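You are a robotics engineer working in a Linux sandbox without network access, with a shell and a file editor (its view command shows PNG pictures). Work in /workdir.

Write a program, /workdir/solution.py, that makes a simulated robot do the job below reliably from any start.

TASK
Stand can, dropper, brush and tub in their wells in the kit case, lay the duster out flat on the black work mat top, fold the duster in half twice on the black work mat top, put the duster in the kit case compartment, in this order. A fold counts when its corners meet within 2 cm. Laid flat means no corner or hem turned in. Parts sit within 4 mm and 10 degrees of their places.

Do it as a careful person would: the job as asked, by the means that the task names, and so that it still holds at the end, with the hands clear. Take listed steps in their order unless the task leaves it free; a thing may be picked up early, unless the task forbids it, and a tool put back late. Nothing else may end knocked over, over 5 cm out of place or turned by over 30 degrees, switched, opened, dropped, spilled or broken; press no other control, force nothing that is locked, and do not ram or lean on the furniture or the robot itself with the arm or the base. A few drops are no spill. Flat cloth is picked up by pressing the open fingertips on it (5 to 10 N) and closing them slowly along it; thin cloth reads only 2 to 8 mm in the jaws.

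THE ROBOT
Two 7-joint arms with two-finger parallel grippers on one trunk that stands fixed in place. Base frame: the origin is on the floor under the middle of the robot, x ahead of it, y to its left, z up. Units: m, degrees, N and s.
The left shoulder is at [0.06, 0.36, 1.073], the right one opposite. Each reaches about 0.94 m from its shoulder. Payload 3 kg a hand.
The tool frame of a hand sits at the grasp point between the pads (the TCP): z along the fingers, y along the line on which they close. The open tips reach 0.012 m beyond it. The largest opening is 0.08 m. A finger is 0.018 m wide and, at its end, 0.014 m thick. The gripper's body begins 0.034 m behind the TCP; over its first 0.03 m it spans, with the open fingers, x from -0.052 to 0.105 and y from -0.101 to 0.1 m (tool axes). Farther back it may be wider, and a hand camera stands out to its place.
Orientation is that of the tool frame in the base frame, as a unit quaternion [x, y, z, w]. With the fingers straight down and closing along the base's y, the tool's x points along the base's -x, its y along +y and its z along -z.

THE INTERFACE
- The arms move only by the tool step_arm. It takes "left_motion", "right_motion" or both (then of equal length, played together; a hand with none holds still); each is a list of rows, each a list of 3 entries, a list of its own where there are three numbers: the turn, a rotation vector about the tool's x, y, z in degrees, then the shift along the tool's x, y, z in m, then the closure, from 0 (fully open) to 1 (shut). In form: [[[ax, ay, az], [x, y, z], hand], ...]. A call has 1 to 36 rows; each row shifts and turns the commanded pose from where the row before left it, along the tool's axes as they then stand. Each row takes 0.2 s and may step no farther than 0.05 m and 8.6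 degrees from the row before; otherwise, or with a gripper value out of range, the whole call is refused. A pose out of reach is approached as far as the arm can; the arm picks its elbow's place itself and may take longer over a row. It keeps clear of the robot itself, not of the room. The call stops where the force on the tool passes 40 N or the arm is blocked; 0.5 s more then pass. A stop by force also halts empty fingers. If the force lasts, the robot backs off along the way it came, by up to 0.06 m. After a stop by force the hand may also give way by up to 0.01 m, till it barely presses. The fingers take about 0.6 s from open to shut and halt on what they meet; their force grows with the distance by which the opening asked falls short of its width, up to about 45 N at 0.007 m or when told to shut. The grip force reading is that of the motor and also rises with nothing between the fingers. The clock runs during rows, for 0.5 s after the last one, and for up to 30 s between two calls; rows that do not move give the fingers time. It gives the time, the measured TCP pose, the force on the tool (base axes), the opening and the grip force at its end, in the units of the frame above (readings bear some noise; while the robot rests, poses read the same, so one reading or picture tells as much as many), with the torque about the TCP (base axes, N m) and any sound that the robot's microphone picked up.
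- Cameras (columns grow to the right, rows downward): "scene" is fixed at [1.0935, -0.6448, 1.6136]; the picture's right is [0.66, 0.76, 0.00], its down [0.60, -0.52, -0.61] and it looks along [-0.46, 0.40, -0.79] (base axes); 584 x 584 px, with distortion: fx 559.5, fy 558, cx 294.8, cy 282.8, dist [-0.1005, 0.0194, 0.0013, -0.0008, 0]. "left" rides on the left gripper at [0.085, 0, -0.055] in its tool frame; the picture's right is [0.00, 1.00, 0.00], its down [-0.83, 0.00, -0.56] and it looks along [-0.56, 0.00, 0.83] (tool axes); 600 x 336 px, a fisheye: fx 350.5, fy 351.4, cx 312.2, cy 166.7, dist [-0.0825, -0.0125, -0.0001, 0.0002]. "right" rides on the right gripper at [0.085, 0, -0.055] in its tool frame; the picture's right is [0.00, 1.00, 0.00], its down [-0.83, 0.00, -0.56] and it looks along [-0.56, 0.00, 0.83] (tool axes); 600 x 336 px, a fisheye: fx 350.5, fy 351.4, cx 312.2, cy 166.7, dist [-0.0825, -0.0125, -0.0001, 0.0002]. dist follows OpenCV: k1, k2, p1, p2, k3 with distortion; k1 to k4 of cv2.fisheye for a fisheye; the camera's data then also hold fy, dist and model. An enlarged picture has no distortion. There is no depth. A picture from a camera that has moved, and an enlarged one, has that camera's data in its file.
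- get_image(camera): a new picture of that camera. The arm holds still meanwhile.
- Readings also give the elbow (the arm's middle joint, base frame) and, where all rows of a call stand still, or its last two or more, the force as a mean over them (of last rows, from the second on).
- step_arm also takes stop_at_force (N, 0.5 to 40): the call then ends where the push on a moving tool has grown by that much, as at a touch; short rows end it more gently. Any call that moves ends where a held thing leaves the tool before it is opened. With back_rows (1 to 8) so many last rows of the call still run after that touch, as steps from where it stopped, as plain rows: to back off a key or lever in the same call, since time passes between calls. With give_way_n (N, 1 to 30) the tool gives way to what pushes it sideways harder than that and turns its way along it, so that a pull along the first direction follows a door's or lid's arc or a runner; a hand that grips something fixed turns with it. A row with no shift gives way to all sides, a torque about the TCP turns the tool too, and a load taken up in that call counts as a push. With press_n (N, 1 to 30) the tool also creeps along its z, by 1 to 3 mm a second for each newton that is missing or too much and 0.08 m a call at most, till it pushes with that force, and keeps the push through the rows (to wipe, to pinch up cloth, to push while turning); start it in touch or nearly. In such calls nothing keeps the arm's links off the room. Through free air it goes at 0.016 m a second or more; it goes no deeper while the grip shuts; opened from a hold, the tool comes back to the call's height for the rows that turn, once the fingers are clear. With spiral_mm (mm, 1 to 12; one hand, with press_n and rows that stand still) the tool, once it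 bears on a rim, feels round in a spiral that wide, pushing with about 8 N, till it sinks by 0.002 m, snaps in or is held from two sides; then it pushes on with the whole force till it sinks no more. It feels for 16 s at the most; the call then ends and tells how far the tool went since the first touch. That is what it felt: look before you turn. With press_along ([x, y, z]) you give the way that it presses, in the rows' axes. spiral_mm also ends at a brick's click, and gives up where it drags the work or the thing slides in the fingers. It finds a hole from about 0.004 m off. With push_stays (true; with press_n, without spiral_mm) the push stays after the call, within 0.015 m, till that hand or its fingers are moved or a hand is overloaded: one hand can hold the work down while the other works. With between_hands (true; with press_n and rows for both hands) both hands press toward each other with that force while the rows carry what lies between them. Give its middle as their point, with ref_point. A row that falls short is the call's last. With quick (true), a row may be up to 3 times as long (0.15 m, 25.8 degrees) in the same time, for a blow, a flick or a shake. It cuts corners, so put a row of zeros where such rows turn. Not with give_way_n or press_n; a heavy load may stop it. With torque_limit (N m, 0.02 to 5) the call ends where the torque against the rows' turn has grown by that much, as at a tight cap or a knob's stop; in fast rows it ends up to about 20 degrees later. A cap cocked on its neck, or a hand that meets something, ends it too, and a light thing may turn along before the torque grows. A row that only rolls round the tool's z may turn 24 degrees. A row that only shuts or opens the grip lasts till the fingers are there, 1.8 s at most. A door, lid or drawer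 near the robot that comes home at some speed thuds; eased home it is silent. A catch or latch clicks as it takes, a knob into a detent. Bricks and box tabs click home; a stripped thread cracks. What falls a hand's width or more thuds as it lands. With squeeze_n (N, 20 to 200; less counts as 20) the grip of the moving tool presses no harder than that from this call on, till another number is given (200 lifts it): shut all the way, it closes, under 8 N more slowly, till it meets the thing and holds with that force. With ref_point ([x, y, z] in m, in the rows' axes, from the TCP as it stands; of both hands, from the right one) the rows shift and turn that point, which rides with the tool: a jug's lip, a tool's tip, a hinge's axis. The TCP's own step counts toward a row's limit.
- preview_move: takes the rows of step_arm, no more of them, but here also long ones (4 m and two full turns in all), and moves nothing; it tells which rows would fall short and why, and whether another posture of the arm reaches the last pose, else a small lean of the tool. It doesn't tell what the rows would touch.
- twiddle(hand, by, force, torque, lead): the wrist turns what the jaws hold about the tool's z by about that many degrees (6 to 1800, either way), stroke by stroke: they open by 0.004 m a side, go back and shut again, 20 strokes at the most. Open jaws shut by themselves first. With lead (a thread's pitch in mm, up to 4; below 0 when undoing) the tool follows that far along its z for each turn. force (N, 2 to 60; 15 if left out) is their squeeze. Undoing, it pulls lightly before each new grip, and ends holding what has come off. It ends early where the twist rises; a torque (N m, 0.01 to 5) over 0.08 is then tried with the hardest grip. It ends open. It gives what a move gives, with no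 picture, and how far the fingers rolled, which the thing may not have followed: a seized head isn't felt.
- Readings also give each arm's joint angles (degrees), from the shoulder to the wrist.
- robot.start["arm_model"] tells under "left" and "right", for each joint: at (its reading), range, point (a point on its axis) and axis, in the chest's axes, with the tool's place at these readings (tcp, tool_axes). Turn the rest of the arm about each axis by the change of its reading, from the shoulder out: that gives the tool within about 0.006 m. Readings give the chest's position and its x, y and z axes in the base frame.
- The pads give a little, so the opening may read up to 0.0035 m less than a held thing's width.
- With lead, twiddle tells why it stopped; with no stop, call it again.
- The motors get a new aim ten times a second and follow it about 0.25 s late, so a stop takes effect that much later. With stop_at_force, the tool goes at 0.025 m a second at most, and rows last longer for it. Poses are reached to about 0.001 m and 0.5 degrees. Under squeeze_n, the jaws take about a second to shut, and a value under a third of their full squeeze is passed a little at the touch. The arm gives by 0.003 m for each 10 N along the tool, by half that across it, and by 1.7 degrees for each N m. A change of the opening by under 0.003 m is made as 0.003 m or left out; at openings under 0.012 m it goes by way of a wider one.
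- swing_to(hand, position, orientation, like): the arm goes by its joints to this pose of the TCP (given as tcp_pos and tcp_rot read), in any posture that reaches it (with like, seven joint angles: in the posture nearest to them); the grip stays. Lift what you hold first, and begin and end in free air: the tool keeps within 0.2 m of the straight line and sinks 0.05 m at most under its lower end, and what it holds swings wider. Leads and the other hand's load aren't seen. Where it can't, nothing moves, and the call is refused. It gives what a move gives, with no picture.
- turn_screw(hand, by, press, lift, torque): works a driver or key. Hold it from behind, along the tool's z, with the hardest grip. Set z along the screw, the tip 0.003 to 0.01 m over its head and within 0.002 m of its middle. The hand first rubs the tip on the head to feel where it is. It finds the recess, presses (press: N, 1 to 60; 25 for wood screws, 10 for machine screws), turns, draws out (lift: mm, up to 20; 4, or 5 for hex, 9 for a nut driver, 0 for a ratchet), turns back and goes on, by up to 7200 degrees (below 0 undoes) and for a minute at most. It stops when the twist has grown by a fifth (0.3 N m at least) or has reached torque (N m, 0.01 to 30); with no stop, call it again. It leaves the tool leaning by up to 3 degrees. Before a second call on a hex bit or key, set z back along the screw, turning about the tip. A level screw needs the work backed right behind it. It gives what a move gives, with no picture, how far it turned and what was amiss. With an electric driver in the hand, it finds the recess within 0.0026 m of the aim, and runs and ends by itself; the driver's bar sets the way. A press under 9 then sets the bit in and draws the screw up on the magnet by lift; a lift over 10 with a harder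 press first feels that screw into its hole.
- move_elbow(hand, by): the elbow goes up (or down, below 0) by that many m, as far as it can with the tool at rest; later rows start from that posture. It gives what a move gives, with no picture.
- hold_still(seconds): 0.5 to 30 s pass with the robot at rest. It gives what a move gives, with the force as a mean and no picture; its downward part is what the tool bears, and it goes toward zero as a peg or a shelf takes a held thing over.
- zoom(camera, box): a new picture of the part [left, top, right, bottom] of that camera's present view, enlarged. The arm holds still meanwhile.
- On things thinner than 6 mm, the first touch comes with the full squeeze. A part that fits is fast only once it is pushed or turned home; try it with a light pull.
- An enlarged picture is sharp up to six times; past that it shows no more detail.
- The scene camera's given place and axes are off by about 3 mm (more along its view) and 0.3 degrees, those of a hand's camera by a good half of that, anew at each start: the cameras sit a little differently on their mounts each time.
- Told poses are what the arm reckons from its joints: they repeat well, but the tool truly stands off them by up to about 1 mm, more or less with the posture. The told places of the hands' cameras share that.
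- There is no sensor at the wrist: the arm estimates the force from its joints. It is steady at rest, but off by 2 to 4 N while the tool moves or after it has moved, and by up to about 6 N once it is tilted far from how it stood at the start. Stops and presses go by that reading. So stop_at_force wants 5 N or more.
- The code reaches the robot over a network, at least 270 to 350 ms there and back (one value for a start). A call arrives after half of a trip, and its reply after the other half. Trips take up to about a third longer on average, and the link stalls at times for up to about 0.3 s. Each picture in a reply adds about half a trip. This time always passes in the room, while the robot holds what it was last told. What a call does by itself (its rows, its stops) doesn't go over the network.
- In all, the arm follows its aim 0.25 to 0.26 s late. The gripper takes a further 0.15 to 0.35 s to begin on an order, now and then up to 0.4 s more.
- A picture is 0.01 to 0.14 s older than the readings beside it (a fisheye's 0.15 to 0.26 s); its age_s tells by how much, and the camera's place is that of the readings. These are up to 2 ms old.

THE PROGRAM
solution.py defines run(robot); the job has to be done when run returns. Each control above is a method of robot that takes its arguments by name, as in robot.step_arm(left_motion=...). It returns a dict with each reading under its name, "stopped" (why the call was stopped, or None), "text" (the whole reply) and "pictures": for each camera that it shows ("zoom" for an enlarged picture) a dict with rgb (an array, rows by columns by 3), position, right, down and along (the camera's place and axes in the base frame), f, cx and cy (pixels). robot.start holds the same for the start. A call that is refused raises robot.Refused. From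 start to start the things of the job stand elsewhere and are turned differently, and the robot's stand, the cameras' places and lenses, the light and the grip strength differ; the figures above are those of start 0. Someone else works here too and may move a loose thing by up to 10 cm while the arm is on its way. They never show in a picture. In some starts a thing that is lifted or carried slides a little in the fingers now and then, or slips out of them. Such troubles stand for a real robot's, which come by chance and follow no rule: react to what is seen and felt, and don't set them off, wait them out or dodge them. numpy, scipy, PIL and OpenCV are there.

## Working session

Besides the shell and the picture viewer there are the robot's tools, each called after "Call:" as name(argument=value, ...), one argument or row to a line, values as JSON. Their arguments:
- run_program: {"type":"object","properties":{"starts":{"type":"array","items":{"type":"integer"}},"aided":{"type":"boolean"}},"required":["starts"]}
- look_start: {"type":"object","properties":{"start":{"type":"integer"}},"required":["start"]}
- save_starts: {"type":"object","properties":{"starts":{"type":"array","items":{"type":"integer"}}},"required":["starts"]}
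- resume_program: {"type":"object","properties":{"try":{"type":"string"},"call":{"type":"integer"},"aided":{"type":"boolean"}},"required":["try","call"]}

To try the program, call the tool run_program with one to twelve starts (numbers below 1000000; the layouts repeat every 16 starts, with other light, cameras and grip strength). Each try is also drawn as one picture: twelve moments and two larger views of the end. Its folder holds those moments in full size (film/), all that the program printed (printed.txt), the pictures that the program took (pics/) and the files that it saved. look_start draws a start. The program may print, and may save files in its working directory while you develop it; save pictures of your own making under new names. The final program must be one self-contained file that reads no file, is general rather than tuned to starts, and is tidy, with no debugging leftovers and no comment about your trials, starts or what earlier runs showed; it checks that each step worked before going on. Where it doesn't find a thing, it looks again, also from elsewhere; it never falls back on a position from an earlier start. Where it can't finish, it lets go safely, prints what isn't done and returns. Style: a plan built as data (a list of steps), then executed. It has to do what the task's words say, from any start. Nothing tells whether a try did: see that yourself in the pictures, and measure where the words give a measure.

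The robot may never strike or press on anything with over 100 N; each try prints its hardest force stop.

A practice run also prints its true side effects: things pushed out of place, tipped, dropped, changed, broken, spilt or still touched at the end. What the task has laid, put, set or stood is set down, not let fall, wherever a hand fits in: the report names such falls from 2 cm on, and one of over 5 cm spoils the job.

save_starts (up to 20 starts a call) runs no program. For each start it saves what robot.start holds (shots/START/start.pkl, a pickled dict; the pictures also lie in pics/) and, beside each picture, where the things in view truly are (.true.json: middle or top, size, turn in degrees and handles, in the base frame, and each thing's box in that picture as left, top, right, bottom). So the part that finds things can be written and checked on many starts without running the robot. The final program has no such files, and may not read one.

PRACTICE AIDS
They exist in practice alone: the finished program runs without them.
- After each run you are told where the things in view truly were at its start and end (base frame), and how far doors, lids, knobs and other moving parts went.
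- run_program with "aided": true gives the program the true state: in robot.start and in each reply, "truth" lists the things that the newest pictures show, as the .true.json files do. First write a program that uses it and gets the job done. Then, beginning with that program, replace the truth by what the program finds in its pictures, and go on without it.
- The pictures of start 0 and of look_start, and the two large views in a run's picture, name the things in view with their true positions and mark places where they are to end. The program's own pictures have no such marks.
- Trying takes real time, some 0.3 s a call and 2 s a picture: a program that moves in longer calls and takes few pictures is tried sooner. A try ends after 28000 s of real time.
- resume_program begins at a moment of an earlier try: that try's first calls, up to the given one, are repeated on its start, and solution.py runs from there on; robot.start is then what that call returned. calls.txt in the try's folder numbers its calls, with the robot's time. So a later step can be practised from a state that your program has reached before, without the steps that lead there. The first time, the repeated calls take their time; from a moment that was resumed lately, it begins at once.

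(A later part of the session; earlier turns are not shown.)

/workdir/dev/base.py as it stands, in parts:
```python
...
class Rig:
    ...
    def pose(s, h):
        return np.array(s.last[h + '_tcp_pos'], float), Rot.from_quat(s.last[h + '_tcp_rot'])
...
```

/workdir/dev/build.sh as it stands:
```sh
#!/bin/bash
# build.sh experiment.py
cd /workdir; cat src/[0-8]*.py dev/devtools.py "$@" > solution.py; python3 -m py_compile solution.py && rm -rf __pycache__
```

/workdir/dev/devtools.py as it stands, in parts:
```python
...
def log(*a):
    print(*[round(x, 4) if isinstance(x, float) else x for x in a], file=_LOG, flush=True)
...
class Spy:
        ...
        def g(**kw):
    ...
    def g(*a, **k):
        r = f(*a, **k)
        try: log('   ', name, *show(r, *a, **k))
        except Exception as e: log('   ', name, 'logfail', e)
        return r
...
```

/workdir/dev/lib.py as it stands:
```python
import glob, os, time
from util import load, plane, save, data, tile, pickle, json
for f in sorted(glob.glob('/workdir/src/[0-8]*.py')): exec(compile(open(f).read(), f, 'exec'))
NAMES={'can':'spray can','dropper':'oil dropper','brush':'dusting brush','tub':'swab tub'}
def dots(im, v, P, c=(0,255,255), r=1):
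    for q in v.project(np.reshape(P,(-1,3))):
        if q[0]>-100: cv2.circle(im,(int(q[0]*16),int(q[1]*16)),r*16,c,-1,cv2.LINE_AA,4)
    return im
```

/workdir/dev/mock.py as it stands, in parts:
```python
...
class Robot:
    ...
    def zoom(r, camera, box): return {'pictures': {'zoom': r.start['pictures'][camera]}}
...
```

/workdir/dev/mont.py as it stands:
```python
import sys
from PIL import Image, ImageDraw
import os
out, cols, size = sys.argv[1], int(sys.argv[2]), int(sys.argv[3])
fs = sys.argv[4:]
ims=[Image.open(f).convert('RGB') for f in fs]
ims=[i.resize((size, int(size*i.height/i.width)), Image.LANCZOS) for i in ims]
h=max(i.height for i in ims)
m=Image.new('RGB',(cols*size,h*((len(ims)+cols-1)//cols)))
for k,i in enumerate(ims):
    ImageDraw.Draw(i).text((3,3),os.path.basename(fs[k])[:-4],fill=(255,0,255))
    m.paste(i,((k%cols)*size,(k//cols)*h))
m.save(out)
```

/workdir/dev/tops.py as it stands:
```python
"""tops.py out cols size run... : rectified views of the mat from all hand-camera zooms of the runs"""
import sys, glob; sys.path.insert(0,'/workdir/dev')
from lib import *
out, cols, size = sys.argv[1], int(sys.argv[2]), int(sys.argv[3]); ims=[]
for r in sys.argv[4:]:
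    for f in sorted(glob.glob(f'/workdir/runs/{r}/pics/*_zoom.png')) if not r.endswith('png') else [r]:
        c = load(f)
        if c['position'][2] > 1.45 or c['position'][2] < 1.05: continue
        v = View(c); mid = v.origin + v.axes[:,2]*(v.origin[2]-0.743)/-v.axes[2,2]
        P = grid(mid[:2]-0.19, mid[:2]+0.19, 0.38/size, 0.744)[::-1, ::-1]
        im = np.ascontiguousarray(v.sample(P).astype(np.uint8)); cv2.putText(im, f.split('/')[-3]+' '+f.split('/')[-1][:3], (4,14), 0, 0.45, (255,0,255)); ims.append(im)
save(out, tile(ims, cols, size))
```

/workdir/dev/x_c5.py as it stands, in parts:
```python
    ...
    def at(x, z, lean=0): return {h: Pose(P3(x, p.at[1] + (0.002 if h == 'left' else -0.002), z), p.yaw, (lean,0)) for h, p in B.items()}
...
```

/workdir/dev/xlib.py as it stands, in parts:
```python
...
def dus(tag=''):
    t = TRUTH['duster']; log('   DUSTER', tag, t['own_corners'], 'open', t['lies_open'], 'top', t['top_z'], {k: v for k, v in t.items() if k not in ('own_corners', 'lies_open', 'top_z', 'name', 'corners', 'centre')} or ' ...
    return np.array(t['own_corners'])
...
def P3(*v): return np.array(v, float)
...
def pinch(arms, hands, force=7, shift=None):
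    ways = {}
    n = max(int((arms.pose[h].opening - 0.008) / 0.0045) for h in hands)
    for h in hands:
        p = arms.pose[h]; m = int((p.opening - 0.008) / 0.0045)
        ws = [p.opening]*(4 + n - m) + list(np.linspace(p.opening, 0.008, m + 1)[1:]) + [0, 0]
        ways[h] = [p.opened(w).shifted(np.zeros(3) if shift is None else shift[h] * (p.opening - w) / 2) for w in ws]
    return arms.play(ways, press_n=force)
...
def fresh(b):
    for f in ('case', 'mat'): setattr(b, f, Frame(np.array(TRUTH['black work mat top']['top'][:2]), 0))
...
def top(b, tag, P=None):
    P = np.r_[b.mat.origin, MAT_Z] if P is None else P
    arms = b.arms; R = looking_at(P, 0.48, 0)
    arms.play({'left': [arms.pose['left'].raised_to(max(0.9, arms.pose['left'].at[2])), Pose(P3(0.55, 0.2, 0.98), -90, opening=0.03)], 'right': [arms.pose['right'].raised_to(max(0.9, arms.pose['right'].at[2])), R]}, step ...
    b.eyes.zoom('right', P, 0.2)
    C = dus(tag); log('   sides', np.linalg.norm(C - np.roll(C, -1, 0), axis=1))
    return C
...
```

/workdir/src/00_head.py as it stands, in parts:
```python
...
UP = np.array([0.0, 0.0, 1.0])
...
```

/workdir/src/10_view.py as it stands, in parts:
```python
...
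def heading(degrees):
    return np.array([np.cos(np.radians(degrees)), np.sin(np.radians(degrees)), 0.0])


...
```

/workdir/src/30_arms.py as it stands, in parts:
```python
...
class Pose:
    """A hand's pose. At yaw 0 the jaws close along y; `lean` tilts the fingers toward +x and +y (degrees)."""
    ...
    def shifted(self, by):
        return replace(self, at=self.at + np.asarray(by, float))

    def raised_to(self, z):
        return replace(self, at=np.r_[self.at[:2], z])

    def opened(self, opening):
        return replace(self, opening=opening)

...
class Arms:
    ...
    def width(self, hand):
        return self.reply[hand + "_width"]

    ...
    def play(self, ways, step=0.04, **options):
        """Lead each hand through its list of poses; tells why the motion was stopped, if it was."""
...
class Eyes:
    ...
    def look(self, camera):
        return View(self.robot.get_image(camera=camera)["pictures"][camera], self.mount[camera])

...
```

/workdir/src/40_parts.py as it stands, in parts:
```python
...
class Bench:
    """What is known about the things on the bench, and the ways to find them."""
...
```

Call:
run_program(
  starts=[4,8,20,24],
  aided=true,
)

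```text
start 4: the program ran to its end; ended at 94 s after 31 calls; force stops 0; side effects: none; picture: runs/016_start4/film.png
truly, at the start (base frame, m): spray can middle [0.896, -0.428, 0.794], turned 105.0 degrees; oil dropper middle [0.709, -0.367, 0.777], turned 77.0 degrees; dusting brush middle [0.78, -0.343, 0.785], turned 126.0 degrees; swab tub middle [0.847, -0.353, 0.779], turned 93.0 degrees; duster middle [0.672, 0.145, 0.756], its own corners [[0.592, 0.24, 0.746], [0.564, 0.058, 0.745], [0.774, 0.051, 0.745], [0.784, 0.231, 0.745]], 54% lying open; black work mat top top [0.73, -0.145, 0.742], turned -90.0 degrees; kit case compartment top [0.675, -0.517, 0.744], turned -90.0 degrees; kit case middle [0.71, -0.517, 0.757], turned -90.0 degrees; rag dish middle [0.674, 0.145, 0.751], turned -92.0 degrees; new battery middle [0.62, 0.288, 0.771], turned -82.0 degrees; thick lens middle [0.718, 0.36, 0.85], turned -90.0 degrees; reflector cup middle [0.718, 0.36, 0.833], turned -90.0 degrees; lantern head middle [0.718, 0.36, 0.825], turned -90.0 degrees; light puck middle [0.718, 0.36, 0.826], turned -90.0 degrees
truly, at the end (base frame, m): spray can middle [0.896, -0.428, 0.794], turned 105.0 degrees; oil dropper middle [0.709, -0.367, 0.777], turned 77.0 degrees; dusting brush middle [0.78, -0.343, 0.785], turned 126.0 degrees; swab tub middle [0.847, -0.353, 0.779], turned 93.0 degrees; duster middle [0.71, -0.154, 0.745], its own corners [[0.758, -0.019, 0.743], [0.761, -0.285, 0.75], [0.786, -0.284, 0.743], [0.776, -0.023, 0.755]], 56% lying open; black work mat top top [0.73, -0.145, 0.742], turned -90.0 degrees; kit case compartment top [0.675, -0.517, 0.744], turned -90.0 degrees; new battery middle [0.62, 0.288, 0.771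], turned -82.0 degrees; thick lens middle [0.718, 0.36, 0.85], turned -90.0 degrees; rag dish middle [0.674, 0.145, 0.751], turned -92.0 degrees; reflector cup middle [0.718, 0.36, 0.833], turned -90.0 degrees; lantern head middle [0.718, 0.36, 0.825], turned -90.0 degrees; light puck middle [0.718, 0.36, 0.826], turned -90.0 degrees; lantern body middle [0.718, 0.36, 0.769], turned -90.0 degrees; scrap tray middle [0.862, 0.26, 0.755], turned -90.0 degrees
empty ['right'] 0
flat 0.85 [0.267 0.231 0.248 0.248]
fold1 [-0.018  0.004 -0.012] [-0.025 -0.001  0.007] 0.56

start 8: the program ran to its end; ended at 88 s after 27 calls; force stops 0; side effects: none; picture: runs/016_start8/film.png
truly, at the start (base frame, m): spray can middle [0.843, -0.365, 0.794], turned -91.0 degrees; oil dropper middle [0.934, -0.328, 0.777], turned 92.0 degrees; dusting brush middle [0.694, -0.348, 0.785], turned 26.0 degrees; swab tub middle [0.785, -0.347, 0.779], turned -89.0 degrees; duster middle [0.676, 0.14, 0.756], its own corners [[0.595, 0.234, 0.746], [0.568, 0.053, 0.745], [0.778, 0.045, 0.745], [0.787, 0.226, 0.745]], 54% lying open; black work mat top top [0.73, -0.145, 0.742], turned -90.0 degrees; kit case compartment top [0.675, -0.517, 0.744], turned -90.0 degrees; rag dish middle [0.678, 0.139, 0.751], turned -92.0 degrees; new battery middle [0.62, 0.288, 0.771], turned -82.0 degrees; thick lens middle [0.718, 0.36, 0.85], turned -90.0 degrees; lantern head middle [0.718, 0.36, 0.825], turned -90.0 degrees; lantern body middle [0.718, 0.36, 0.769], turned -90.0 degrees
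truly, at the end (base frame, m): spray can middle [0.843, -0.365, 0.794], turned -91.0 degrees; oil dropper middle [0.934, -0.328, 0.777], turned 92.0 degrees; dusting brush middle [0.694, -0.348, 0.785], turned 26.0 degrees; swab tub middle [0.785, -0.347, 0.779], turned -89.0 degrees; duster middle [0.711, -0.153, 0.745], its own corners [[0.756, -0.008, 0.743], [0.776, -0.274, 0.75], [0.769, -0.287, 0.748], [0.771, -0.029, 0.76]], 54% lying open; black work mat top top [0.73, -0.145, 0.742], turned -90.0 degrees; kit case compartment top [0.675, -0.517, 0.744], turned -90.0 degrees; new battery middle [0.62, 0.288, 0.771], turned -82.0 degrees; thick lens middle [0.718, 0.36, 0.85], turned -90.0 degrees; rag dish middle [0.678, 0.139, 0.751], turned -92.0 degrees; reflector cup middle [0.718, 0.36, 0.833], turned -90.0 degrees; lantern head middle [0.718, 0.36, 0.825], turned -90.0 degrees; lantern body middle [0.718, 0.36, 0.769], turned -90.0 degrees; scrap tray middle [0.862, 0.26, 0.755], turned -90.0 degrees
flat 0.99 [0.266 0.26  0.25  0.255]
fold1 [-0.015  0.021 -0.017] [0.007 0.013 0.002] 0.54

start 20: the program ran to its end; ended at 85 s after 27 calls; force stops 0; side effects: none; picture: runs/016_start20/film.png
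truly, at the start (base frame, m): spray can middle [0.896, -0.428, 0.794], turned 105.0 degrees; oil dropper middle [0.709, -0.367, 0.777], turned 77.0 degrees; dusting brush middle [0.78, -0.343, 0.785], turned 126.0 degrees; swab tub middle [0.847, -0.353, 0.779], turned 93.0 degrees; duster middle [0.672, 0.145, 0.756], its own corners [[0.592, 0.24, 0.746], [0.564, 0.058, 0.745], [0.774, 0.051, 0.745], [0.784, 0.231, 0.745]], 54% lying open; black work mat top top [0.73, -0.145, 0.742], turned -90.0 degrees; kit case compartment top [0.675, -0.517, 0.744], turned -90.0 degrees; rag dish middle [0.674, 0.145, 0.751], turned -92.0 degrees; new battery middle [0.62, 0.288, 0.771], turned -82.0 degrees; sponge middle [0.2, -0.67, 0.776]
truly, at the end (base frame, m): spray can middle [0.896, -0.428, 0.794], turned 105.0 degrees; oil dropper middle [0.709, -0.367, 0.777], turned 77.0 degrees; dusting brush middle [0.78, -0.343, 0.785], turned 126.0 degrees; swab tub middle [0.847, -0.353, 0.779], turned 93.0 degrees; duster middle [0.71, -0.132, 0.744], its own corners [[0.762, 0.006, 0.747], [0.759, -0.264, 0.745], [0.774, -0.26, 0.754], [0.778, -0.004, 0.743]], 56% lying open; black work mat top top [0.73, -0.145, 0.742], turned -90.0 degrees; kit case compartment top [0.675, -0.517, 0.744], turned -90.0 degrees; new battery middle [0.62, 0.288, 0.771], turned -82.0 degrees; thick lens middle [0.718, 0.36, 0.85], turned -90.0 degrees; rag dish middle [0.674, 0.145, 0.751], turned -93.0 degrees; reflector cup middle [0.718, 0.36, 0.833], turned -90.0 degrees; lantern head middle [0.718, 0.36, 0.825], turned -90.0 degrees; lantern body middle [0.718, 0.36, 0.769], turned -90.0 degrees; scrap tray middle [0.862, 0.26, 0.755], turned -90.0 degrees
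flat 0.94 [0.269 0.22  0.231 0.251]
fold1 [-0.016  0.01   0.004] [-0.015 -0.004 -0.009] 0.56

start 24: the program ran to its end; ended at 124 s after 41 calls; force stops 2, the hardest at 40 N; side effects: none; picture: runs/016_start24/film.png
truly, at the start (base frame, m): spray can middle [0.843, -0.365, 0.794], turned -91.0 degrees; oil dropper middle [0.934, -0.328, 0.777], turned 92.0 degrees; dusting brush middle [0.694, -0.348, 0.785], turned 26.0 degrees; swab tub middle [0.785, -0.347, 0.779], turned -89.0 degrees; duster middle [0.676, 0.14, 0.756], its own corners [[0.595, 0.234, 0.746], [0.568, 0.053, 0.745], [0.778, 0.045, 0.745], [0.787, 0.226, 0.745]], 54% lying open; black work mat top top [0.73, -0.145, 0.742], turned -90.0 degrees; kit case compartment top [0.675, -0.517, 0.744], turned -90.0 degrees; rag dish middle [0.678, 0.139, 0.751], turned -92.0 degrees; thick lens middle [0.718, 0.36, 0.85], turned -90.0 degrees; reflector cup middle [0.718, 0.36, 0.833], turned -90.0 degrees; new battery middle [0.62, 0.288, 0.771], turned -82.0 degrees; lantern head middle [0.718, 0.36, 0.825], turned -90.0 degrees; kit case middle [0.71, -0.517, 0.757], turned -90.0 degrees; lantern body middle [0.718, 0.36, 0.769], turned -90.0 degrees; scrap tray middle [0.862, 0.26, 0.755], turned -90.0 degrees
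truly, at the end (base frame, m): spray can middle [0.843, -0.365, 0.794], turned -91.0 degrees; oil dropper middle [0.934, -0.328, 0.777], turned 92.0 degrees; dusting brush middle [0.649, -0.324, 0.755], turned 58.0 degrees; swab tub middle [0.785, -0.347, 0.779], turned -89.0 degrees; duster middle [0.696, -0.162, 0.745], its own corners [[0.761, -0.027, 0.749], [0.752, -0.294, 0.743], [0.738, -0.299, 0.743], [0.765, -0.037, 0.749]], 51% lying open; black work mat top top [0.73, -0.145, 0.742], turned -90.0 degrees; kit case compartment top [0.675, -0.517, 0.744], turned -90.0 degrees; new battery middle [0.62, 0.288, 0.771], turned -82.0 degrees; thick lens middle [0.718, 0.36, 0.85], turned -90.0 degrees; rag dish middle [0.678, 0.139, 0.751], turned -92.0 degrees; reflector cup middle [0.718, 0.36, 0.833], turned -90.0 degrees; lantern head middle [0.718, 0.36, 0.825], turned -90.0 degrees; lantern body middle [0.718, 0.36, 0.769], turned -90.0 degrees; scrap tray middle [0.862, 0.26, 0.755], turned -90.0 degrees
empty ['right'] 0
flat 0.98 [0.265 0.261 0.248 0.251]
empty ['left', 'right'] 0
empty ['left', 'right'] 1
fold1 [-0.004  0.01   0.   ] [0.014 0.005 0.   ] 0.51
```

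```bash
cd /workdir; python3 dev/tops.py /tmp/m.png 6 300 016_start4 016_start8 016_start20 016_start24
```

```text
(no output)
```

View /tmp/m.png

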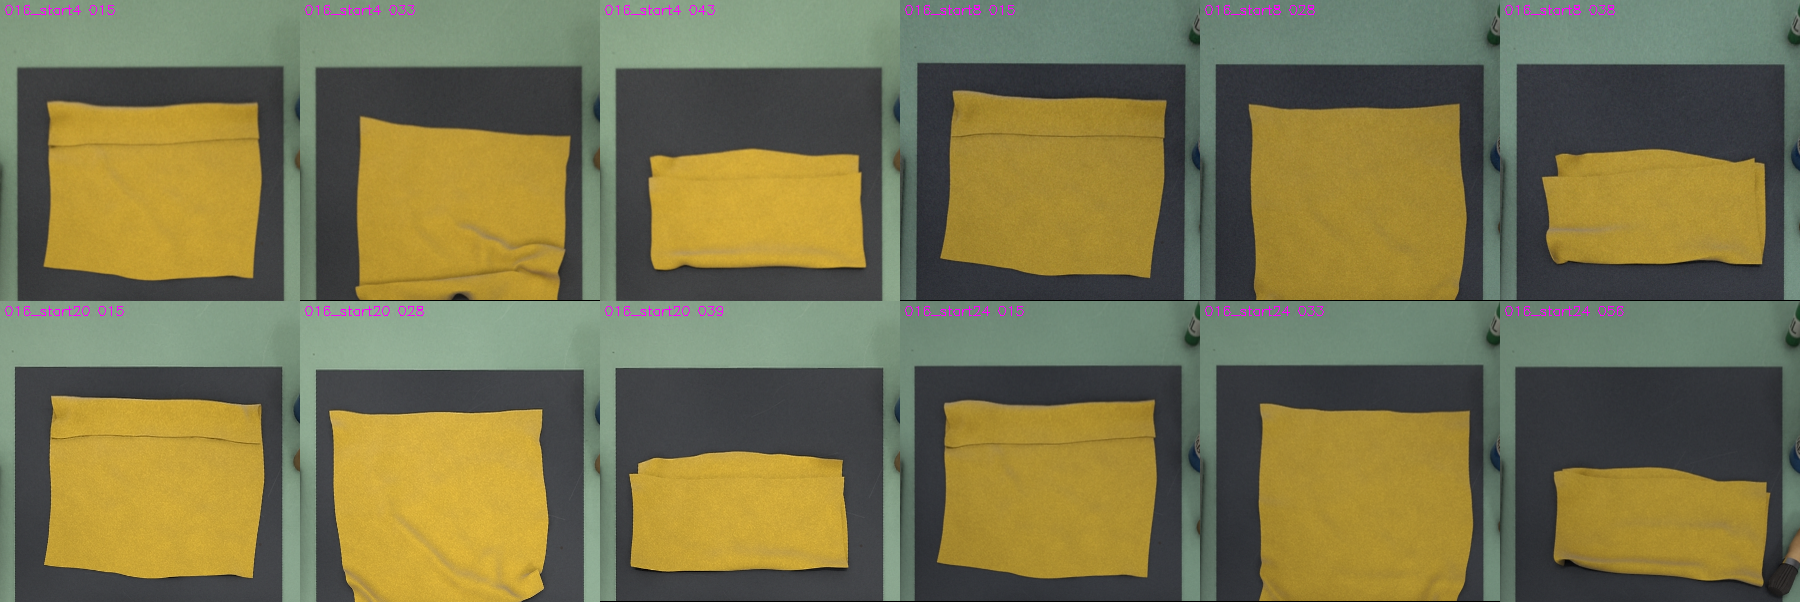

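```bash
cd /workdir; tail -3 runs/016_start8/calls.txt | cut -c1-200; cat > dev/x_m1.py <<'E'
def trial(b, tag, G, inward, force=7, lift=0.05):
    arms = b.arms; log('=====', tag)
    arms.play({'right': [G.raised_to(0.85), G.raised_to(G.at[2] + 0.012), G]})
    pinch(arms, ['right'], force, None if inward is None else {'right': inward})
    p = arms.pose['right']; w = arms.width('right')
    arms.play({'right': [p.shifted(lift*UP + (0 if inward is None else 0.01*inward))]}, step=0.02)
    b.eyes.look('right'); C = dus(tag)
    b.eyes.zoom('scene', p.at, 0.12)
    print(tag, w, arms.width('right'), C[:, 2])
    arms.play({'right': [p.shifted(0.001*UP)]}, step=0.02)
    n = int(G.opening/0.008)
    arms.play({'right': [p.opened(G.opening*k/n).shifted(0.001*UP - (0 if inward is None else inward*G.opening*k/n/2)) for k in range(1, n+1)] + [G.shifted(0.001*UP), G.raised_to(0.86)]})
    b.eyes.look('right'); return dus('after')
def run(robot):
    b = Bench(Spy(robot)); b.arms.pose['left'] = replace(b.arms.pose['left'])
    try:
        fresh(b); b.eyes.look('right'); C = dus('begin')
        c = C.mean(0)
        C = trial(b, 'mid g.08 f8', Pose(P3(c[0]-0.06, c[1], 0.759), 0, (0,0), 0.08), None, 8)
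        c = C.mean(0)
        C = trial(b, 'mid g.06 f18', Pose(P3(c[0]-0.06, c[1], 0.759), 0, (0,0), 0.06), None, 18)
        e = max(C[0][1], C[3][1])
        C = trial(b, 'end g.045', Pose(P3(c[0]-0.06, e+0.004-0.0225, 0.759), 0, (0,4), 0.045), heading(-90), 8)
        top(b, 'end')
    except Exception as e:
        log(traceback.format_exc()); print('FAIL', repr(e))
E
bash dev/build.sh dev/xlib.py dev/x_m1.py; python3 dev/mock.py 4
```

```text
25 83.2 s step_arm
26 86.9 s step_arm
27 87.2 s zoom
mid g.08 f8 0.003 0.003 [0.746 0.745 0.745 0.745]
mid g.06 f18 0.003 0.003 [0.746 0.745 0.745 0.745]
end g.045 0.003 0.003 [0.746 0.745 0.745 0.745]
```

Call:
resume_program(
  try="016_start8",
  call=27,
  aided=true,
)

```text
start 8: the program ran to its end; ended at 154 s after 30 calls; force stops 1, the hardest at 40 N; side effects: none; picture: runs/017_start8/film.png
truly, at the start (base frame, m): spray can middle [0.843, -0.365, 0.794], turned -91.0 degrees; oil dropper middle [0.934, -0.328, 0.777], turned 92.0 degrees; dusting brush middle [0.694, -0.348, 0.785], turned 26.0 degrees; swab tub middle [0.785, -0.347, 0.779], turned -89.0 degrees; duster middle [0.676, 0.14, 0.756], its own corners [[0.595, 0.234, 0.746], [0.568, 0.053, 0.745], [0.778, 0.045, 0.745], [0.787, 0.226, 0.745]], 54% lying open; black work mat top top [0.73, -0.145, 0.742], turned -90.0 degrees; kit case compartment top [0.675, -0.517, 0.744], turned -90.0 degrees; rag dish middle [0.678, 0.139, 0.751], turned -92.0 degrees; new battery middle [0.62, 0.288, 0.771], turned -82.0 degrees; thick lens middle [0.718, 0.36, 0.85], turned -90.0 degrees; lantern head middle [0.718, 0.36, 0.825], turned -90.0 degrees; lantern body middle [0.718, 0.36, 0.769], turned -90.0 degrees
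truly, at the end (base frame, m): spray can middle [0.843, -0.365, 0.794], turned -91.0 degrees; oil dropper middle [0.934, -0.328, 0.777], turned 92.0 degrees; dusting brush middle [0.694, -0.348, 0.785], turned 26.0 degrees; swab tub middle [0.785, -0.347, 0.779], turned -89.0 degrees; duster middle [0.718, -0.14, 0.752], its own corners [[0.763, -0.038, 0.743], [0.785, -0.203, 0.749], [0.78, -0.219, 0.749], [0.779, -0.059, 0.756]], 36% lying open; black work mat top top [0.73, -0.145, 0.742], turned -90.0 degrees; kit case compartment top [0.675, -0.517, 0.744], turned -90.0 degrees; new battery middle [0.62, 0.288, 0.771], turned -82.0 degrees; thick lens middle [0.718, 0.36, 0.85], turned -90.0 degrees; rag dish middle [0.678, 0.139, 0.751], turned -92.0 degrees; reflector cup middle [0.718, 0.36, 0.833], turned -90.0 degrees; lantern head middle [0.718, 0.36, 0.825], turned -90.0 degrees; lantern body middle [0.718, 0.36, 0.769], turned -90.0 degrees; scrap tray middle [0.862, 0.26, 0.755], turned -90.0 degrees
mid g.08 f8 0.0032 0.0032 [0.743 0.746 0.75  0.755]
mid g.06 f18 0.02 0.0032 [0.743 0.748 0.75  0.753]
end g.045 0.0 0.0 [0.743 0.749 0.75  0.756]
```

```bash
cd /workdir; python3 dev/mont.py /tmp/m.png 3 520 $(ls runs/017_start8/pics/*.png | tail -10 | head -9); cut -c1-200 runs/017_start8/log.txt | grep -v "image\|zoom"
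```

```text
   DUSTER begin [[0.756, -0.008, 0.743], [0.776, -0.274, 0.75], [0.769, -0.287, 0.748], [0.771, -0.029, 0.76]] open 0.54 top 0.76 
===== mid g.08 f8
#2 t=92.5 real=8 r11   | r [0.7079, -0.1498, 0.7592] F[0.9, 0.1, 1.4] w0.08 g0.0
#3 t=97.9 real=22 r22,press_n=8   | r [0.7094, -0.1492, 0.7563] F[-1.3, 0.1, 8.6] w0.0032 g30.1
#4 t=99.3 real=27 r3   | r [0.7082, -0.1499, 0.8021] F[0.4, -1.8, 0.0] w0.0032 g29.7
   DUSTER mid g.08 f8 [[0.762, -0.055, 0.743], [0.777, -0.217, 0.746], [0.773, -0.237, 0.75], [0.777, -0.075, 0.755]] open 0.35 top 0.821 
#7 t=101.8 real=36 r3   | r [0.7097, -0.149, 0.7581] F[0.3, -0.5, 2.0] w0.0032 g29.8
#8 t=125.5 real=91 r14   | r [0.7085, -0.1501, 0.8593] F[0.6, -0.8, 0.2] w0.08 g0.0
   DUSTER after [[0.761, -0.024, 0.743], [0.78, -0.244, 0.749], [0.777, -0.259, 0.748], [0.775, -0.05, 0.759]] open 0.45 top 0.777 
===== mid g.06 f18
#10 t=127.6 real=96 r4   | r [0.7131, -0.1444, 0.7591] F[0.8, -0.8, 1.1] w0.06 g0.1
#11 t=132.6 real=111 r17,press_n=18 STOP row 12 (right hand): the held thing left the tool; the commanded pose is now the measured one  | r [0.7169, -0.143, 0.757] F[0.7, -1.3, 0.2] w0.02 g0.1
#12 t=134.0 real=115 r3   | r [0.7163, -0.1439, 0.8054] F[0.0, -1.4, -0.4] w0.0032 g44.1
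   DUSTER mid g.06 f18 [[0.765, -0.057, 0.743], [0.783, -0.206, 0.748], [0.776, -0.224, 0.75], [0.781, -0.08, 0.753]] open 0.32 top 0.824 
#15 t=136.4 real=124 r3   | r [0.719, -0.1421, 0.7646] F[0.5, -1.6, 10.5] w0.0032 g43.9
#16 t=137.8 real=129 r11 STOP row 2 (right hand): the force on the tool passed its limit at 40 N (the readings are from after the stop); the commanded pose is now the measured one  | r [0.7162, -0.143
    extra {'stops so far': '1, the hardest at 40 N'}
   DUSTER after [[0.764, -0.043, 0.743], [0.786, -0.196, 0.749], [0.778, -0.217, 0.751], [0.78, -0.062, 0.756]] open 0.34 top 0.784 
===== end g.045
#18 t=140.5 real=138 r7   | r [0.7135, -0.061, 0.759] F[1.0, 0.3, 1.0] w0.0452 g0.1
    extra {'stops so far': '1, the hardest at 40 N'}
#19 t=144.1 real=147 r14,press_n=8   | r [0.7143, -0.0821, 0.7569] F[0.8, 1.0, 7.6] w0.0 g34.3
    extra {'stops so far': '1, the hardest at 40 N'}
#20 t=145.6 real=150 r3   | r [0.7135, -0.0942, 0.8016] F[2.1, -0.8, 1.2] w0.0 g33.9
    extra {'stops so far': '1, the hardest at 40 N'}
   DUSTER end g.045 [[0.764, -0.033, 0.743], [0.784, -0.202, 0.749], [0.779, -0.219, 0.75], [0.78, -0.054, 0.756]] open 0.36 top 0.788 
#23 t=147.9 real=154 r3   | r [0.7143, -0.0811, 0.7591] F[0.3, -0.5, 1.3] w0.0 g33.4
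    extra {'stops so far': '1, the hardest at 40 N'}
#24 t=150.7 real=161 r9   | r [0.713, -0.0615, 0.8596] F[0.6, -0.2, 0.5] w0.045 g0.0
    extra {'stops so far': '1, the hardest at 40 N'}
   DUSTER after [[0.763, -0.038, 0.743], [0.785, -0.203, 0.749], [0.78, -0.219, 0.749], [0.779, -0.059, 0.756]] open 0.36 top 0.789 
#26 t=153.4 real=164 l7,r7   | l [0.5503, 0.1994, 0.9799] F[0.4, -0.2, 1.0] w0.03 g0.0 | r [0.5892, -0.1443, 1.1103] F[-0.2, -0.6, -0.3] w0.08 g0.1
    extra {'stops so far': '1, the hardest at 40 N'}
   DUSTER end [[0.763, -0.038, 0.743], [0.785, -0.203, 0.749], [0.78, -0.219, 0.749], [0.779, -0.059, 0.756]] open 0.36 top 0.789 
   sides [0.1666 0.0168 0.1602 0.0294]
```

View /tmp/m.png

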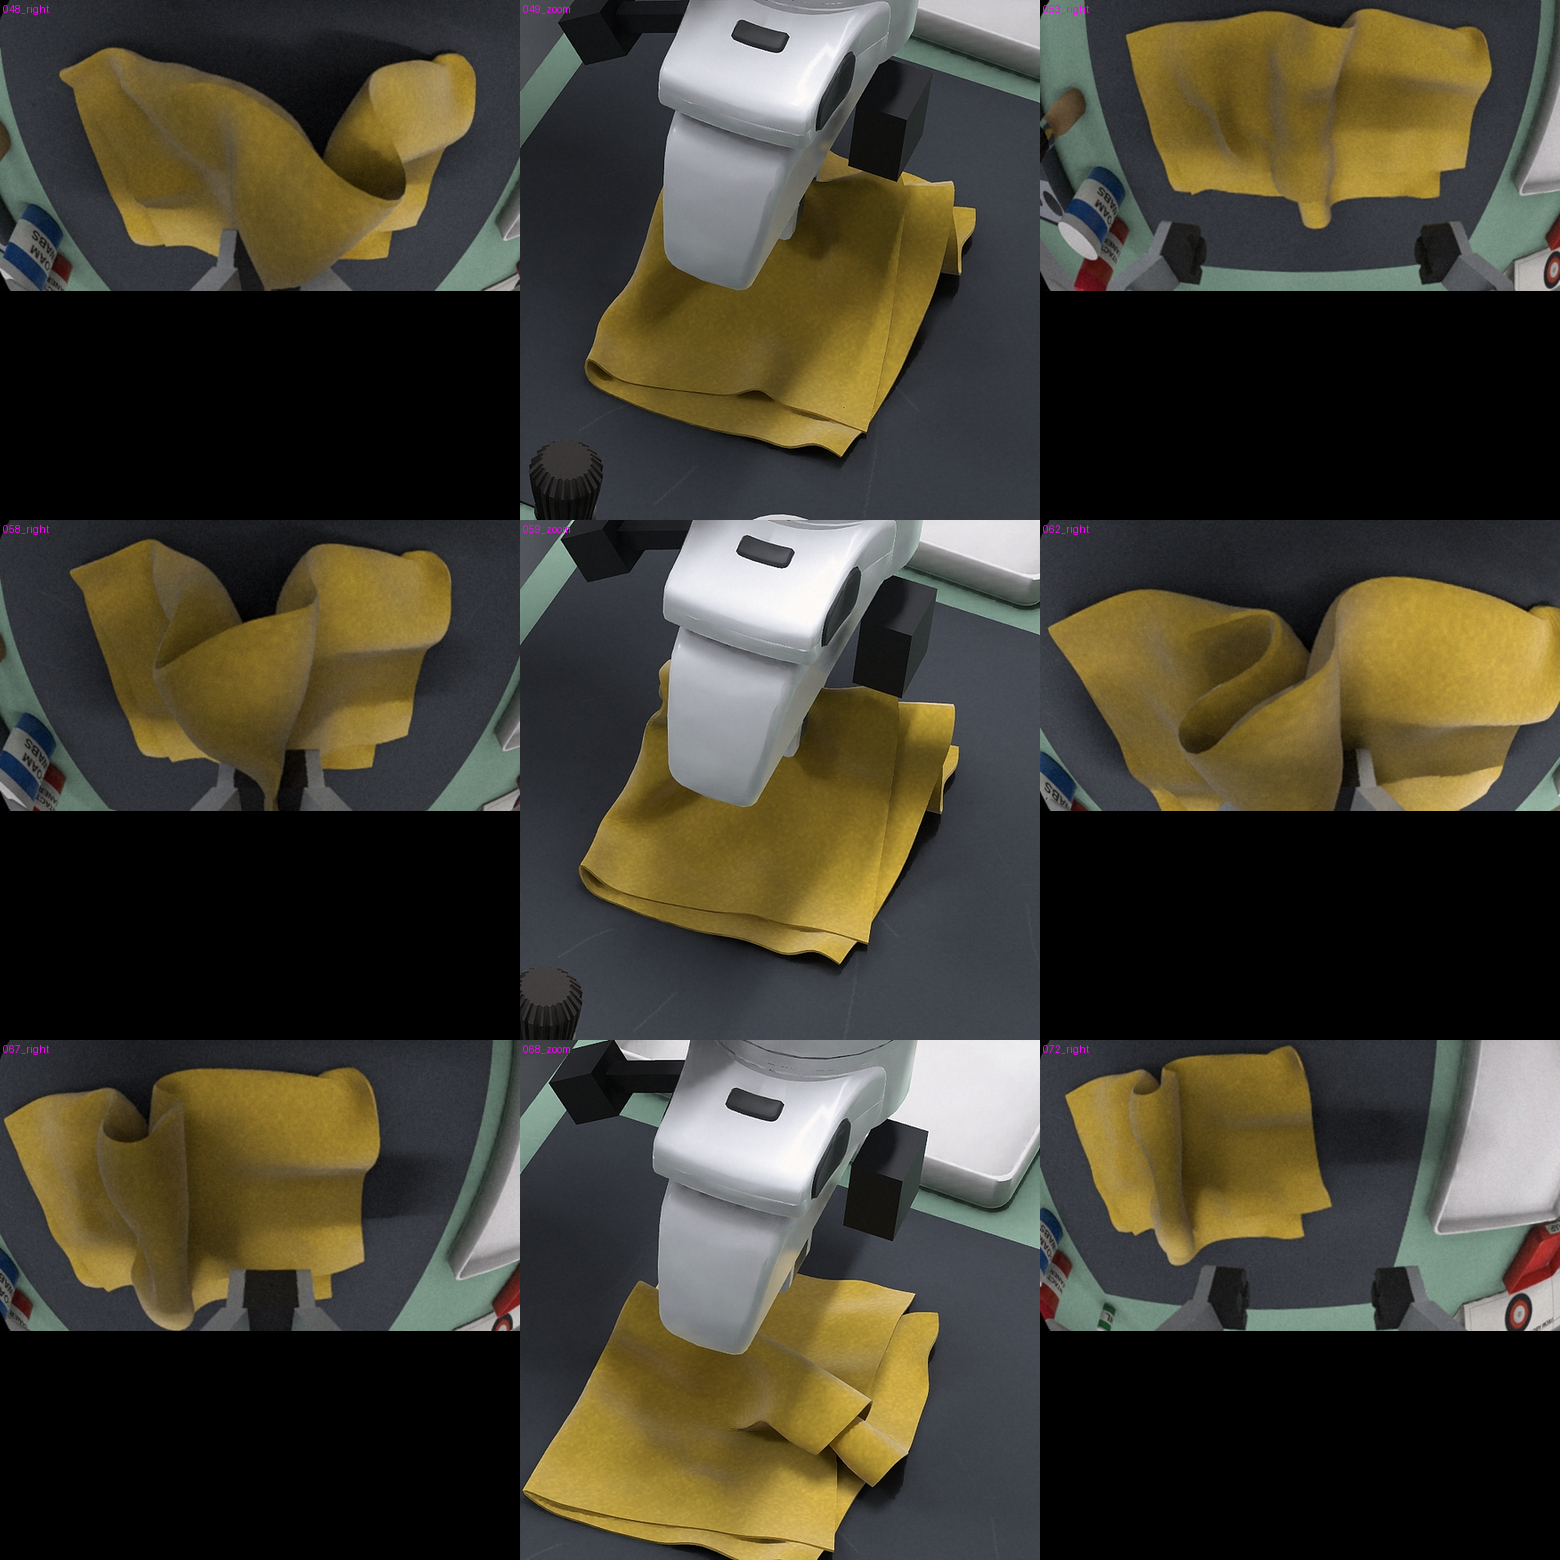

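```bash
cd /workdir; grep -h "DUSTER \(flat\|fold1\)" runs/016_start{8,24,20}/log.txt; sed -n '/fold 1/,$p' runs/016_start8/log.txt | cut -c1-200; cat > dev/x_m2.py <<'E'
def run(robot):
    b = Bench(Spy(robot)); arms = b.arms
    try:
        fresh(b)
        for x, y, d, ll, lr in ((0.64,-0.145,0.10,22,22), (0.64,-0.145,0.095,15,15), (0.64,-0.145,0.09,22,8), (0.64,-0.145,0.09,10,10), (0.69,-0.145,0.09,18,18), (0.64,-0.2,0.09,18,18), (0.64,-0.03,0.09,18,18)):
            L = Pose(P3(x-d/2, y, 0.80), 0, (ll,0), 0.04); R = Pose(P3(x+d/2, y, 0.80), 180, (-lr,0), 0.04)
            arms.play({'left': [L.shifted([-0.03,0.15,0.1])], 'right': [R.shifted([0.02,-0.05,0.12])]}, step=0.048)
            print(x, y, d, ll, lr, arms.play({'left': [L.shifted([0,0,0.05]), L], 'right': [R.shifted([0,0,0.05]), R]}), (arms.pose['left'].at-L.at).round(3), (arms.pose['right'].at-R.at).round(3))
            b.eyes.look('scene')
    except Exception as e:
        log(traceback.format_exc()); print('FAIL', repr(e))
E
bash dev/build.sh dev/xlib.py dev/x_m2.py
```

```text
   DUSTER flat [[0.848, -0.018, 0.743], [0.849, -0.284, 0.743], [0.589, -0.276, 0.743], [0.593, -0.026, 0.743]] open 0.99 top 0.753 
   DUSTER fold1 [[0.756, -0.008, 0.743], [0.776, -0.274, 0.75], [0.769, -0.287, 0.748], [0.771, -0.029, 0.76]] open 0.54 top 0.76 
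   DUSTER flat [[0.849, -0.032, 0.743], [0.84, -0.297, 0.743], [0.58, -0.277, 0.746], [0.598, -0.03, 0.743]] open 0.98 top 0.754 
   DUSTER fold1 [[0.761, -0.027, 0.749], [0.752, -0.294, 0.743], [0.738, -0.299, 0.743], [0.765, -0.037, 0.749]] open 0.51 top 0.765 
   DUSTER flat [[0.846, 0.007, 0.744], [0.849, -0.262, 0.743], [0.629, -0.254, 0.743], [0.597, -0.025, 0.743]] open 0.94 top 0.758 
   DUSTER fold1 [[0.762, 0.006, 0.747], [0.759, -0.264, 0.745], [0.774, -0.26, 0.754], [0.778, -0.004, 0.743]] open 0.56 top 0.754 
===== fold 1
#21 t=68.8 real=177 l19,r19   | l [0.7205, -0.0408, 0.7565] F[0.1, 0.6, 0.6] w0.0338 g0.2 | r [0.7187, -0.2604, 0.7578] F[1.4, -0.5, 0.9] w0.0338 g0.1
#22 t=72.2 real=189 l11,r11,press_n=7   | l [0.7218, -0.0423, 0.7563] F[0.3, -1.8, 7.2] w0.001 g41.9 | r [0.7201, -0.2591, 0.7557] F[-0.1, 0.2, 7.2] w0.002 g29.2
#23 t=75.8 real=199 l14,r14   | l [0.8081, -0.0407, 0.8964] F[-1.0, -3.2, 0.1] w0.001 g42.4 | r [0.8087, -0.26, 0.8957] F[0.1, 1.9, 1.1] w0.002 g29.0
#24 t=79.9 real=215 l16,r16   | l [0.6526, -0.0411, 0.7609] F[0.2, -3.8, 1.8] w0.001 g42.6 | r [0.6533, -0.2612, 0.7616] F[1.1, 4.4, 1.9] w0.002 g29.5
#25 t=83.2 real=225 l12,r12   | l [0.6388, -0.0386, 0.8597] F[0.0, 1.1, 0.5] w0.03 g0.1 | r [0.638, -0.2624, 0.8605] F[-0.8, -0.2, -0.3] w0.03 g0.1
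#26 t=86.9 real=230 l14,r14   | l [0.5497, 0.1998, 0.981] F[0.6, 1.1, -0.2] w0.03 g0.0 | r [0.5894, -0.1454, 1.1113] F[0.4, -1.2, 0.5] w0.08 g0.0
#27 zoom camera=right,box=[165, 0, 457, 291]
   DUSTER fold1 [[0.756, -0.008, 0.743], [0.776, -0.274, 0.75], [0.769, -0.287, 0.748], [0.771, -0.029, 0.76]] open 0.54 top 0.76 
   sides [0.2668 0.0149 0.2583 0.0309]
```

Call:
resume_program(
  try="016_start8",
  call=27,
  aided=true,
)

```text
start 8: the program ran to its end; ended at 128 s after 24 calls; force stops 0; side effects: none; picture: runs/018_start8/film.png
truly, at the start (base frame, m): spray can middle [0.843, -0.365, 0.794], turned -91.0 degrees; oil dropper middle [0.934, -0.328, 0.777], turned 92.0 degrees; dusting brush middle [0.694, -0.348, 0.785], turned 26.0 degrees; swab tub middle [0.785, -0.347, 0.779], turned -89.0 degrees; duster middle [0.676, 0.14, 0.756], its own corners [[0.595, 0.234, 0.746], [0.568, 0.053, 0.745], [0.778, 0.045, 0.745], [0.787, 0.226, 0.745]], 54% lying open; black work mat top top [0.73, -0.145, 0.742], turned -90.0 degrees; kit case compartment top [0.675, -0.517, 0.744], turned -90.0 degrees; rag dish middle [0.678, 0.139, 0.751], turned -92.0 degrees; new battery middle [0.62, 0.288, 0.771], turned -82.0 degrees; thick lens middle [0.718, 0.36, 0.85], turned -90.0 degrees; lantern head middle [0.718, 0.36, 0.825], turned -90.0 degrees; lantern body middle [0.718, 0.36, 0.769], turned -90.0 degrees
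truly, at the end (base frame, m): spray can middle [0.843, -0.365, 0.794], turned -91.0 degrees; oil dropper middle [0.934, -0.328, 0.777], turned 92.0 degrees; dusting brush middle [0.694, -0.348, 0.785], turned 26.0 degrees; swab tub middle [0.785, -0.347, 0.779], turned -89.0 degrees; duster middle [0.711, -0.153, 0.745], its own corners [[0.756, -0.008, 0.743], [0.776, -0.274, 0.75], [0.769, -0.287, 0.748], [0.771, -0.029, 0.76]], 54% lying open; black work mat top top [0.73, -0.145, 0.742], turned -90.0 degrees; kit case compartment top [0.675, -0.517, 0.744], turned -90.0 degrees; rag dish middle [0.678, 0.139, 0.751], turned -92.0 degrees; new battery middle [0.62, 0.288, 0.771], turned -82.0 degrees; scrap tray middle [0.862, 0.26, 0.755], turned -90.0 degrees; lantern head middle [0.718, 0.36, 0.825], turned -90.0 degrees; reflector cup middle [0.718, 0.36, 0.833], turned -90.0 degrees; lantern body middle [0.718, 0.36, 0.769], turned -90.0 degrees; thick lens middle [0.718, 0.36, 0.85], turned -90.0 degrees
0.64 -0.145 0.1 22 22 None [ 0.001 -0.    -0.   ] [ 0.  0. -0.]
0.64 -0.145 0.095 15 15 the left arm fell short [-0.011  0.053  0.067] [ 0.004 -0.011  0.064]
0.64 -0.145 0.09 22 8 the left arm fell short [-0.004  0.02   0.057] [ 0.002 -0.005  0.057]
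0.64 -0.145 0.09 10 10 the left arm fell short [-0.009  0.047  0.065] [ 0.005 -0.014  0.07 ]
0.69 -0.145 0.09 18 18 the left arm fell short [-0.001  0.013  0.053] [ 0.002 -0.004  0.057]
0.64 -0.2 0.09 18 18 None [ 0.001  0.001 -0.   ] [-0. -0.  0.]
0.64 -0.03 0.09 18 18 None [-0.     0.001  0.   ] [-0.001  0.003  0.   ]
```

```bash
cd /workdir; python3 dev/mont.py /tmp/m.png 4 420 $(ls runs/018_start8/pics/*.png | tail -7); cut -c1-330 runs/018_start8/log.txt | grep -v "image\|zoom"
```

```text
#1 t=94.8 real=11 l25,r25   | l [0.5599, 0.0057, 0.8985] F[-1.4, 0.8, 0.7] w0.039 g0.0 | r [0.7103, -0.1948, 0.9214] F[0.7, 0.2, 0.7] w0.04 g0.0
#2 t=97.0 real=14 l7,r7   | l [0.5908, -0.1453, 0.7996] F[-1.3, 0.2, 0.0] w0.039 g0.1 | r [0.6902, -0.1446, 0.7998] F[1.0, 0.1, -0.1] w0.04 g0.0
#4 t=99.3 real=17 l4,r4   | l [0.5627, 0.0055, 0.9003] F[-1.3, 0.8, -0.1] w0.039 g0.1 | r [0.7073, -0.1961, 0.919] F[0.5, -1.4, 0.6] w0.04 g0.0
#5 t=102.8 real=21 l7,r7   | l [0.5819, -0.0921, 0.8674] F[-0.7, 0.7, 0.4] w0.039 g0.0 | r [0.6913, -0.1555, 0.8642] F[1.1, -0.1, 0.4] w0.04 g0.2
    extra {'left hand out of reach, approached as far as the arm can': 'row 4 (row 4: the arm would meet the other arm; short by 0.024 m and 0.0 degrees)'}
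#7 t=104.8 real=25 l3,r3   | l [0.5649, 0.0046, 0.8997] F[-0.6, -0.4, 1.6] w0.039 g0.1 | r [0.705, -0.1952, 0.9192] F[1.4, -0.4, 0.5] w0.04 g0.1
#8 t=106.6 real=27 l7,r7   | l [0.5909, -0.1246, 0.8568] F[-0.5, 0.8, 1.4] w0.039 g0.1 | r [0.6873, -0.1499, 0.8571] F[-0.8, -0.1, 0.0] w0.04 g0.1
    extra {'left hand out of reach, approached as far as the arm can': 'row 5 (row 5: the arm would meet the other arm; short by 0.021 m and 0.0 degrees)', 'right hand out of reach, approached as far as the arm can': 'row 5 (row 5: the arm would meet the other arm; short by 0.009 m and 0.0 degrees)'}
#10 t=108.7 real=30 l3,r3   | l [0.5654, 0.0052, 0.8993] F[1.4, 0.2, -1.9] w0.039 g0.1 | r [0.705, -0.1948, 0.9203] F[0.5, -0.8, 0.5] w0.04 g0.1
#11 t=111.0 real=33 l7,r7   | l [0.5856, -0.098, 0.8648] F[-0.4, 0.2, -0.1] w0.039 g0.0 | r [0.6905, -0.1593, 0.8704] F[1.0, -1.0, -0.4] w0.04 g0.1
    extra {'left hand out of reach, approached as far as the arm can': 'row 4 (row 4: the arm would meet the other arm; short by 0.017 m and 0.0 degrees)', 'right hand out of reach, approached as far as the arm can': 'row 4 (row 4: the arm would meet the other arm; short by 0.008 m and 0.0 degrees)'}
#13 t=113.7 real=37 l3,r3   | l [0.6147, 0.0032, 0.8997] F[-0.7, -0.6, -0.5] w0.039 g0.1 | r [0.7554, -0.196, 0.9196] F[0.4, -0.5, 0.6] w0.04 g0.0
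#14 t=116.1 real=40 l6,r6   | l [0.6437, -0.1318, 0.8531] F[-1.0, 1.1, -0.1] w0.039 g0.1 | r [0.7369, -0.1485, 0.8569] F[1.6, -0.8, 0.8] w0.04 g0.1
    extra {'left hand out of reach, approached as far as the arm can': 'row 4 (row 4: the arm would meet the other arm; short by 0.011 m and 0.0 degrees)', 'right hand out of reach, approached as far as the arm can': 'row 4 (row 4: the arm would meet the other arm; short by 0.01 m and 0.0 degrees)'}
#16 t=118.2 real=43 l3,r3   | l [0.5646, -0.0505, 0.8998] F[-0.9, -0.1, 1.3] w0.039 g0.0 | r [0.705, -0.2505, 0.9202] F[0.9, -0.2, -0.2] w0.04 g0.1
#17 t=121.3 real=46 l7,r7   | l [0.5957, -0.1994, 0.7998] F[0.2, -1.2, -1.3] w0.039 g0.1 | r [0.6847, -0.2002, 0.8003] F[1.0, 0.9, 1.4] w0.04 g0.2
#19 t=125.1 real=50 l8,r8   | l [0.5642, 0.117, 0.9021] F[1.4, 0.5, 0.8] w0.039 g0.1 | r [0.706, -0.0829, 0.9198] F[1.2, -0.4, -0.3] w0.04 g0.0
#20 t=127.9 real=53 l6,r6   | l [0.5949, -0.0292, 0.8002] F[-1.9, -1.4, 1.4] w0.039 g0.1 | r [0.684, -0.0272, 0.8] F[2.1, -0.2, -0.7] w0.04 g0.2
```

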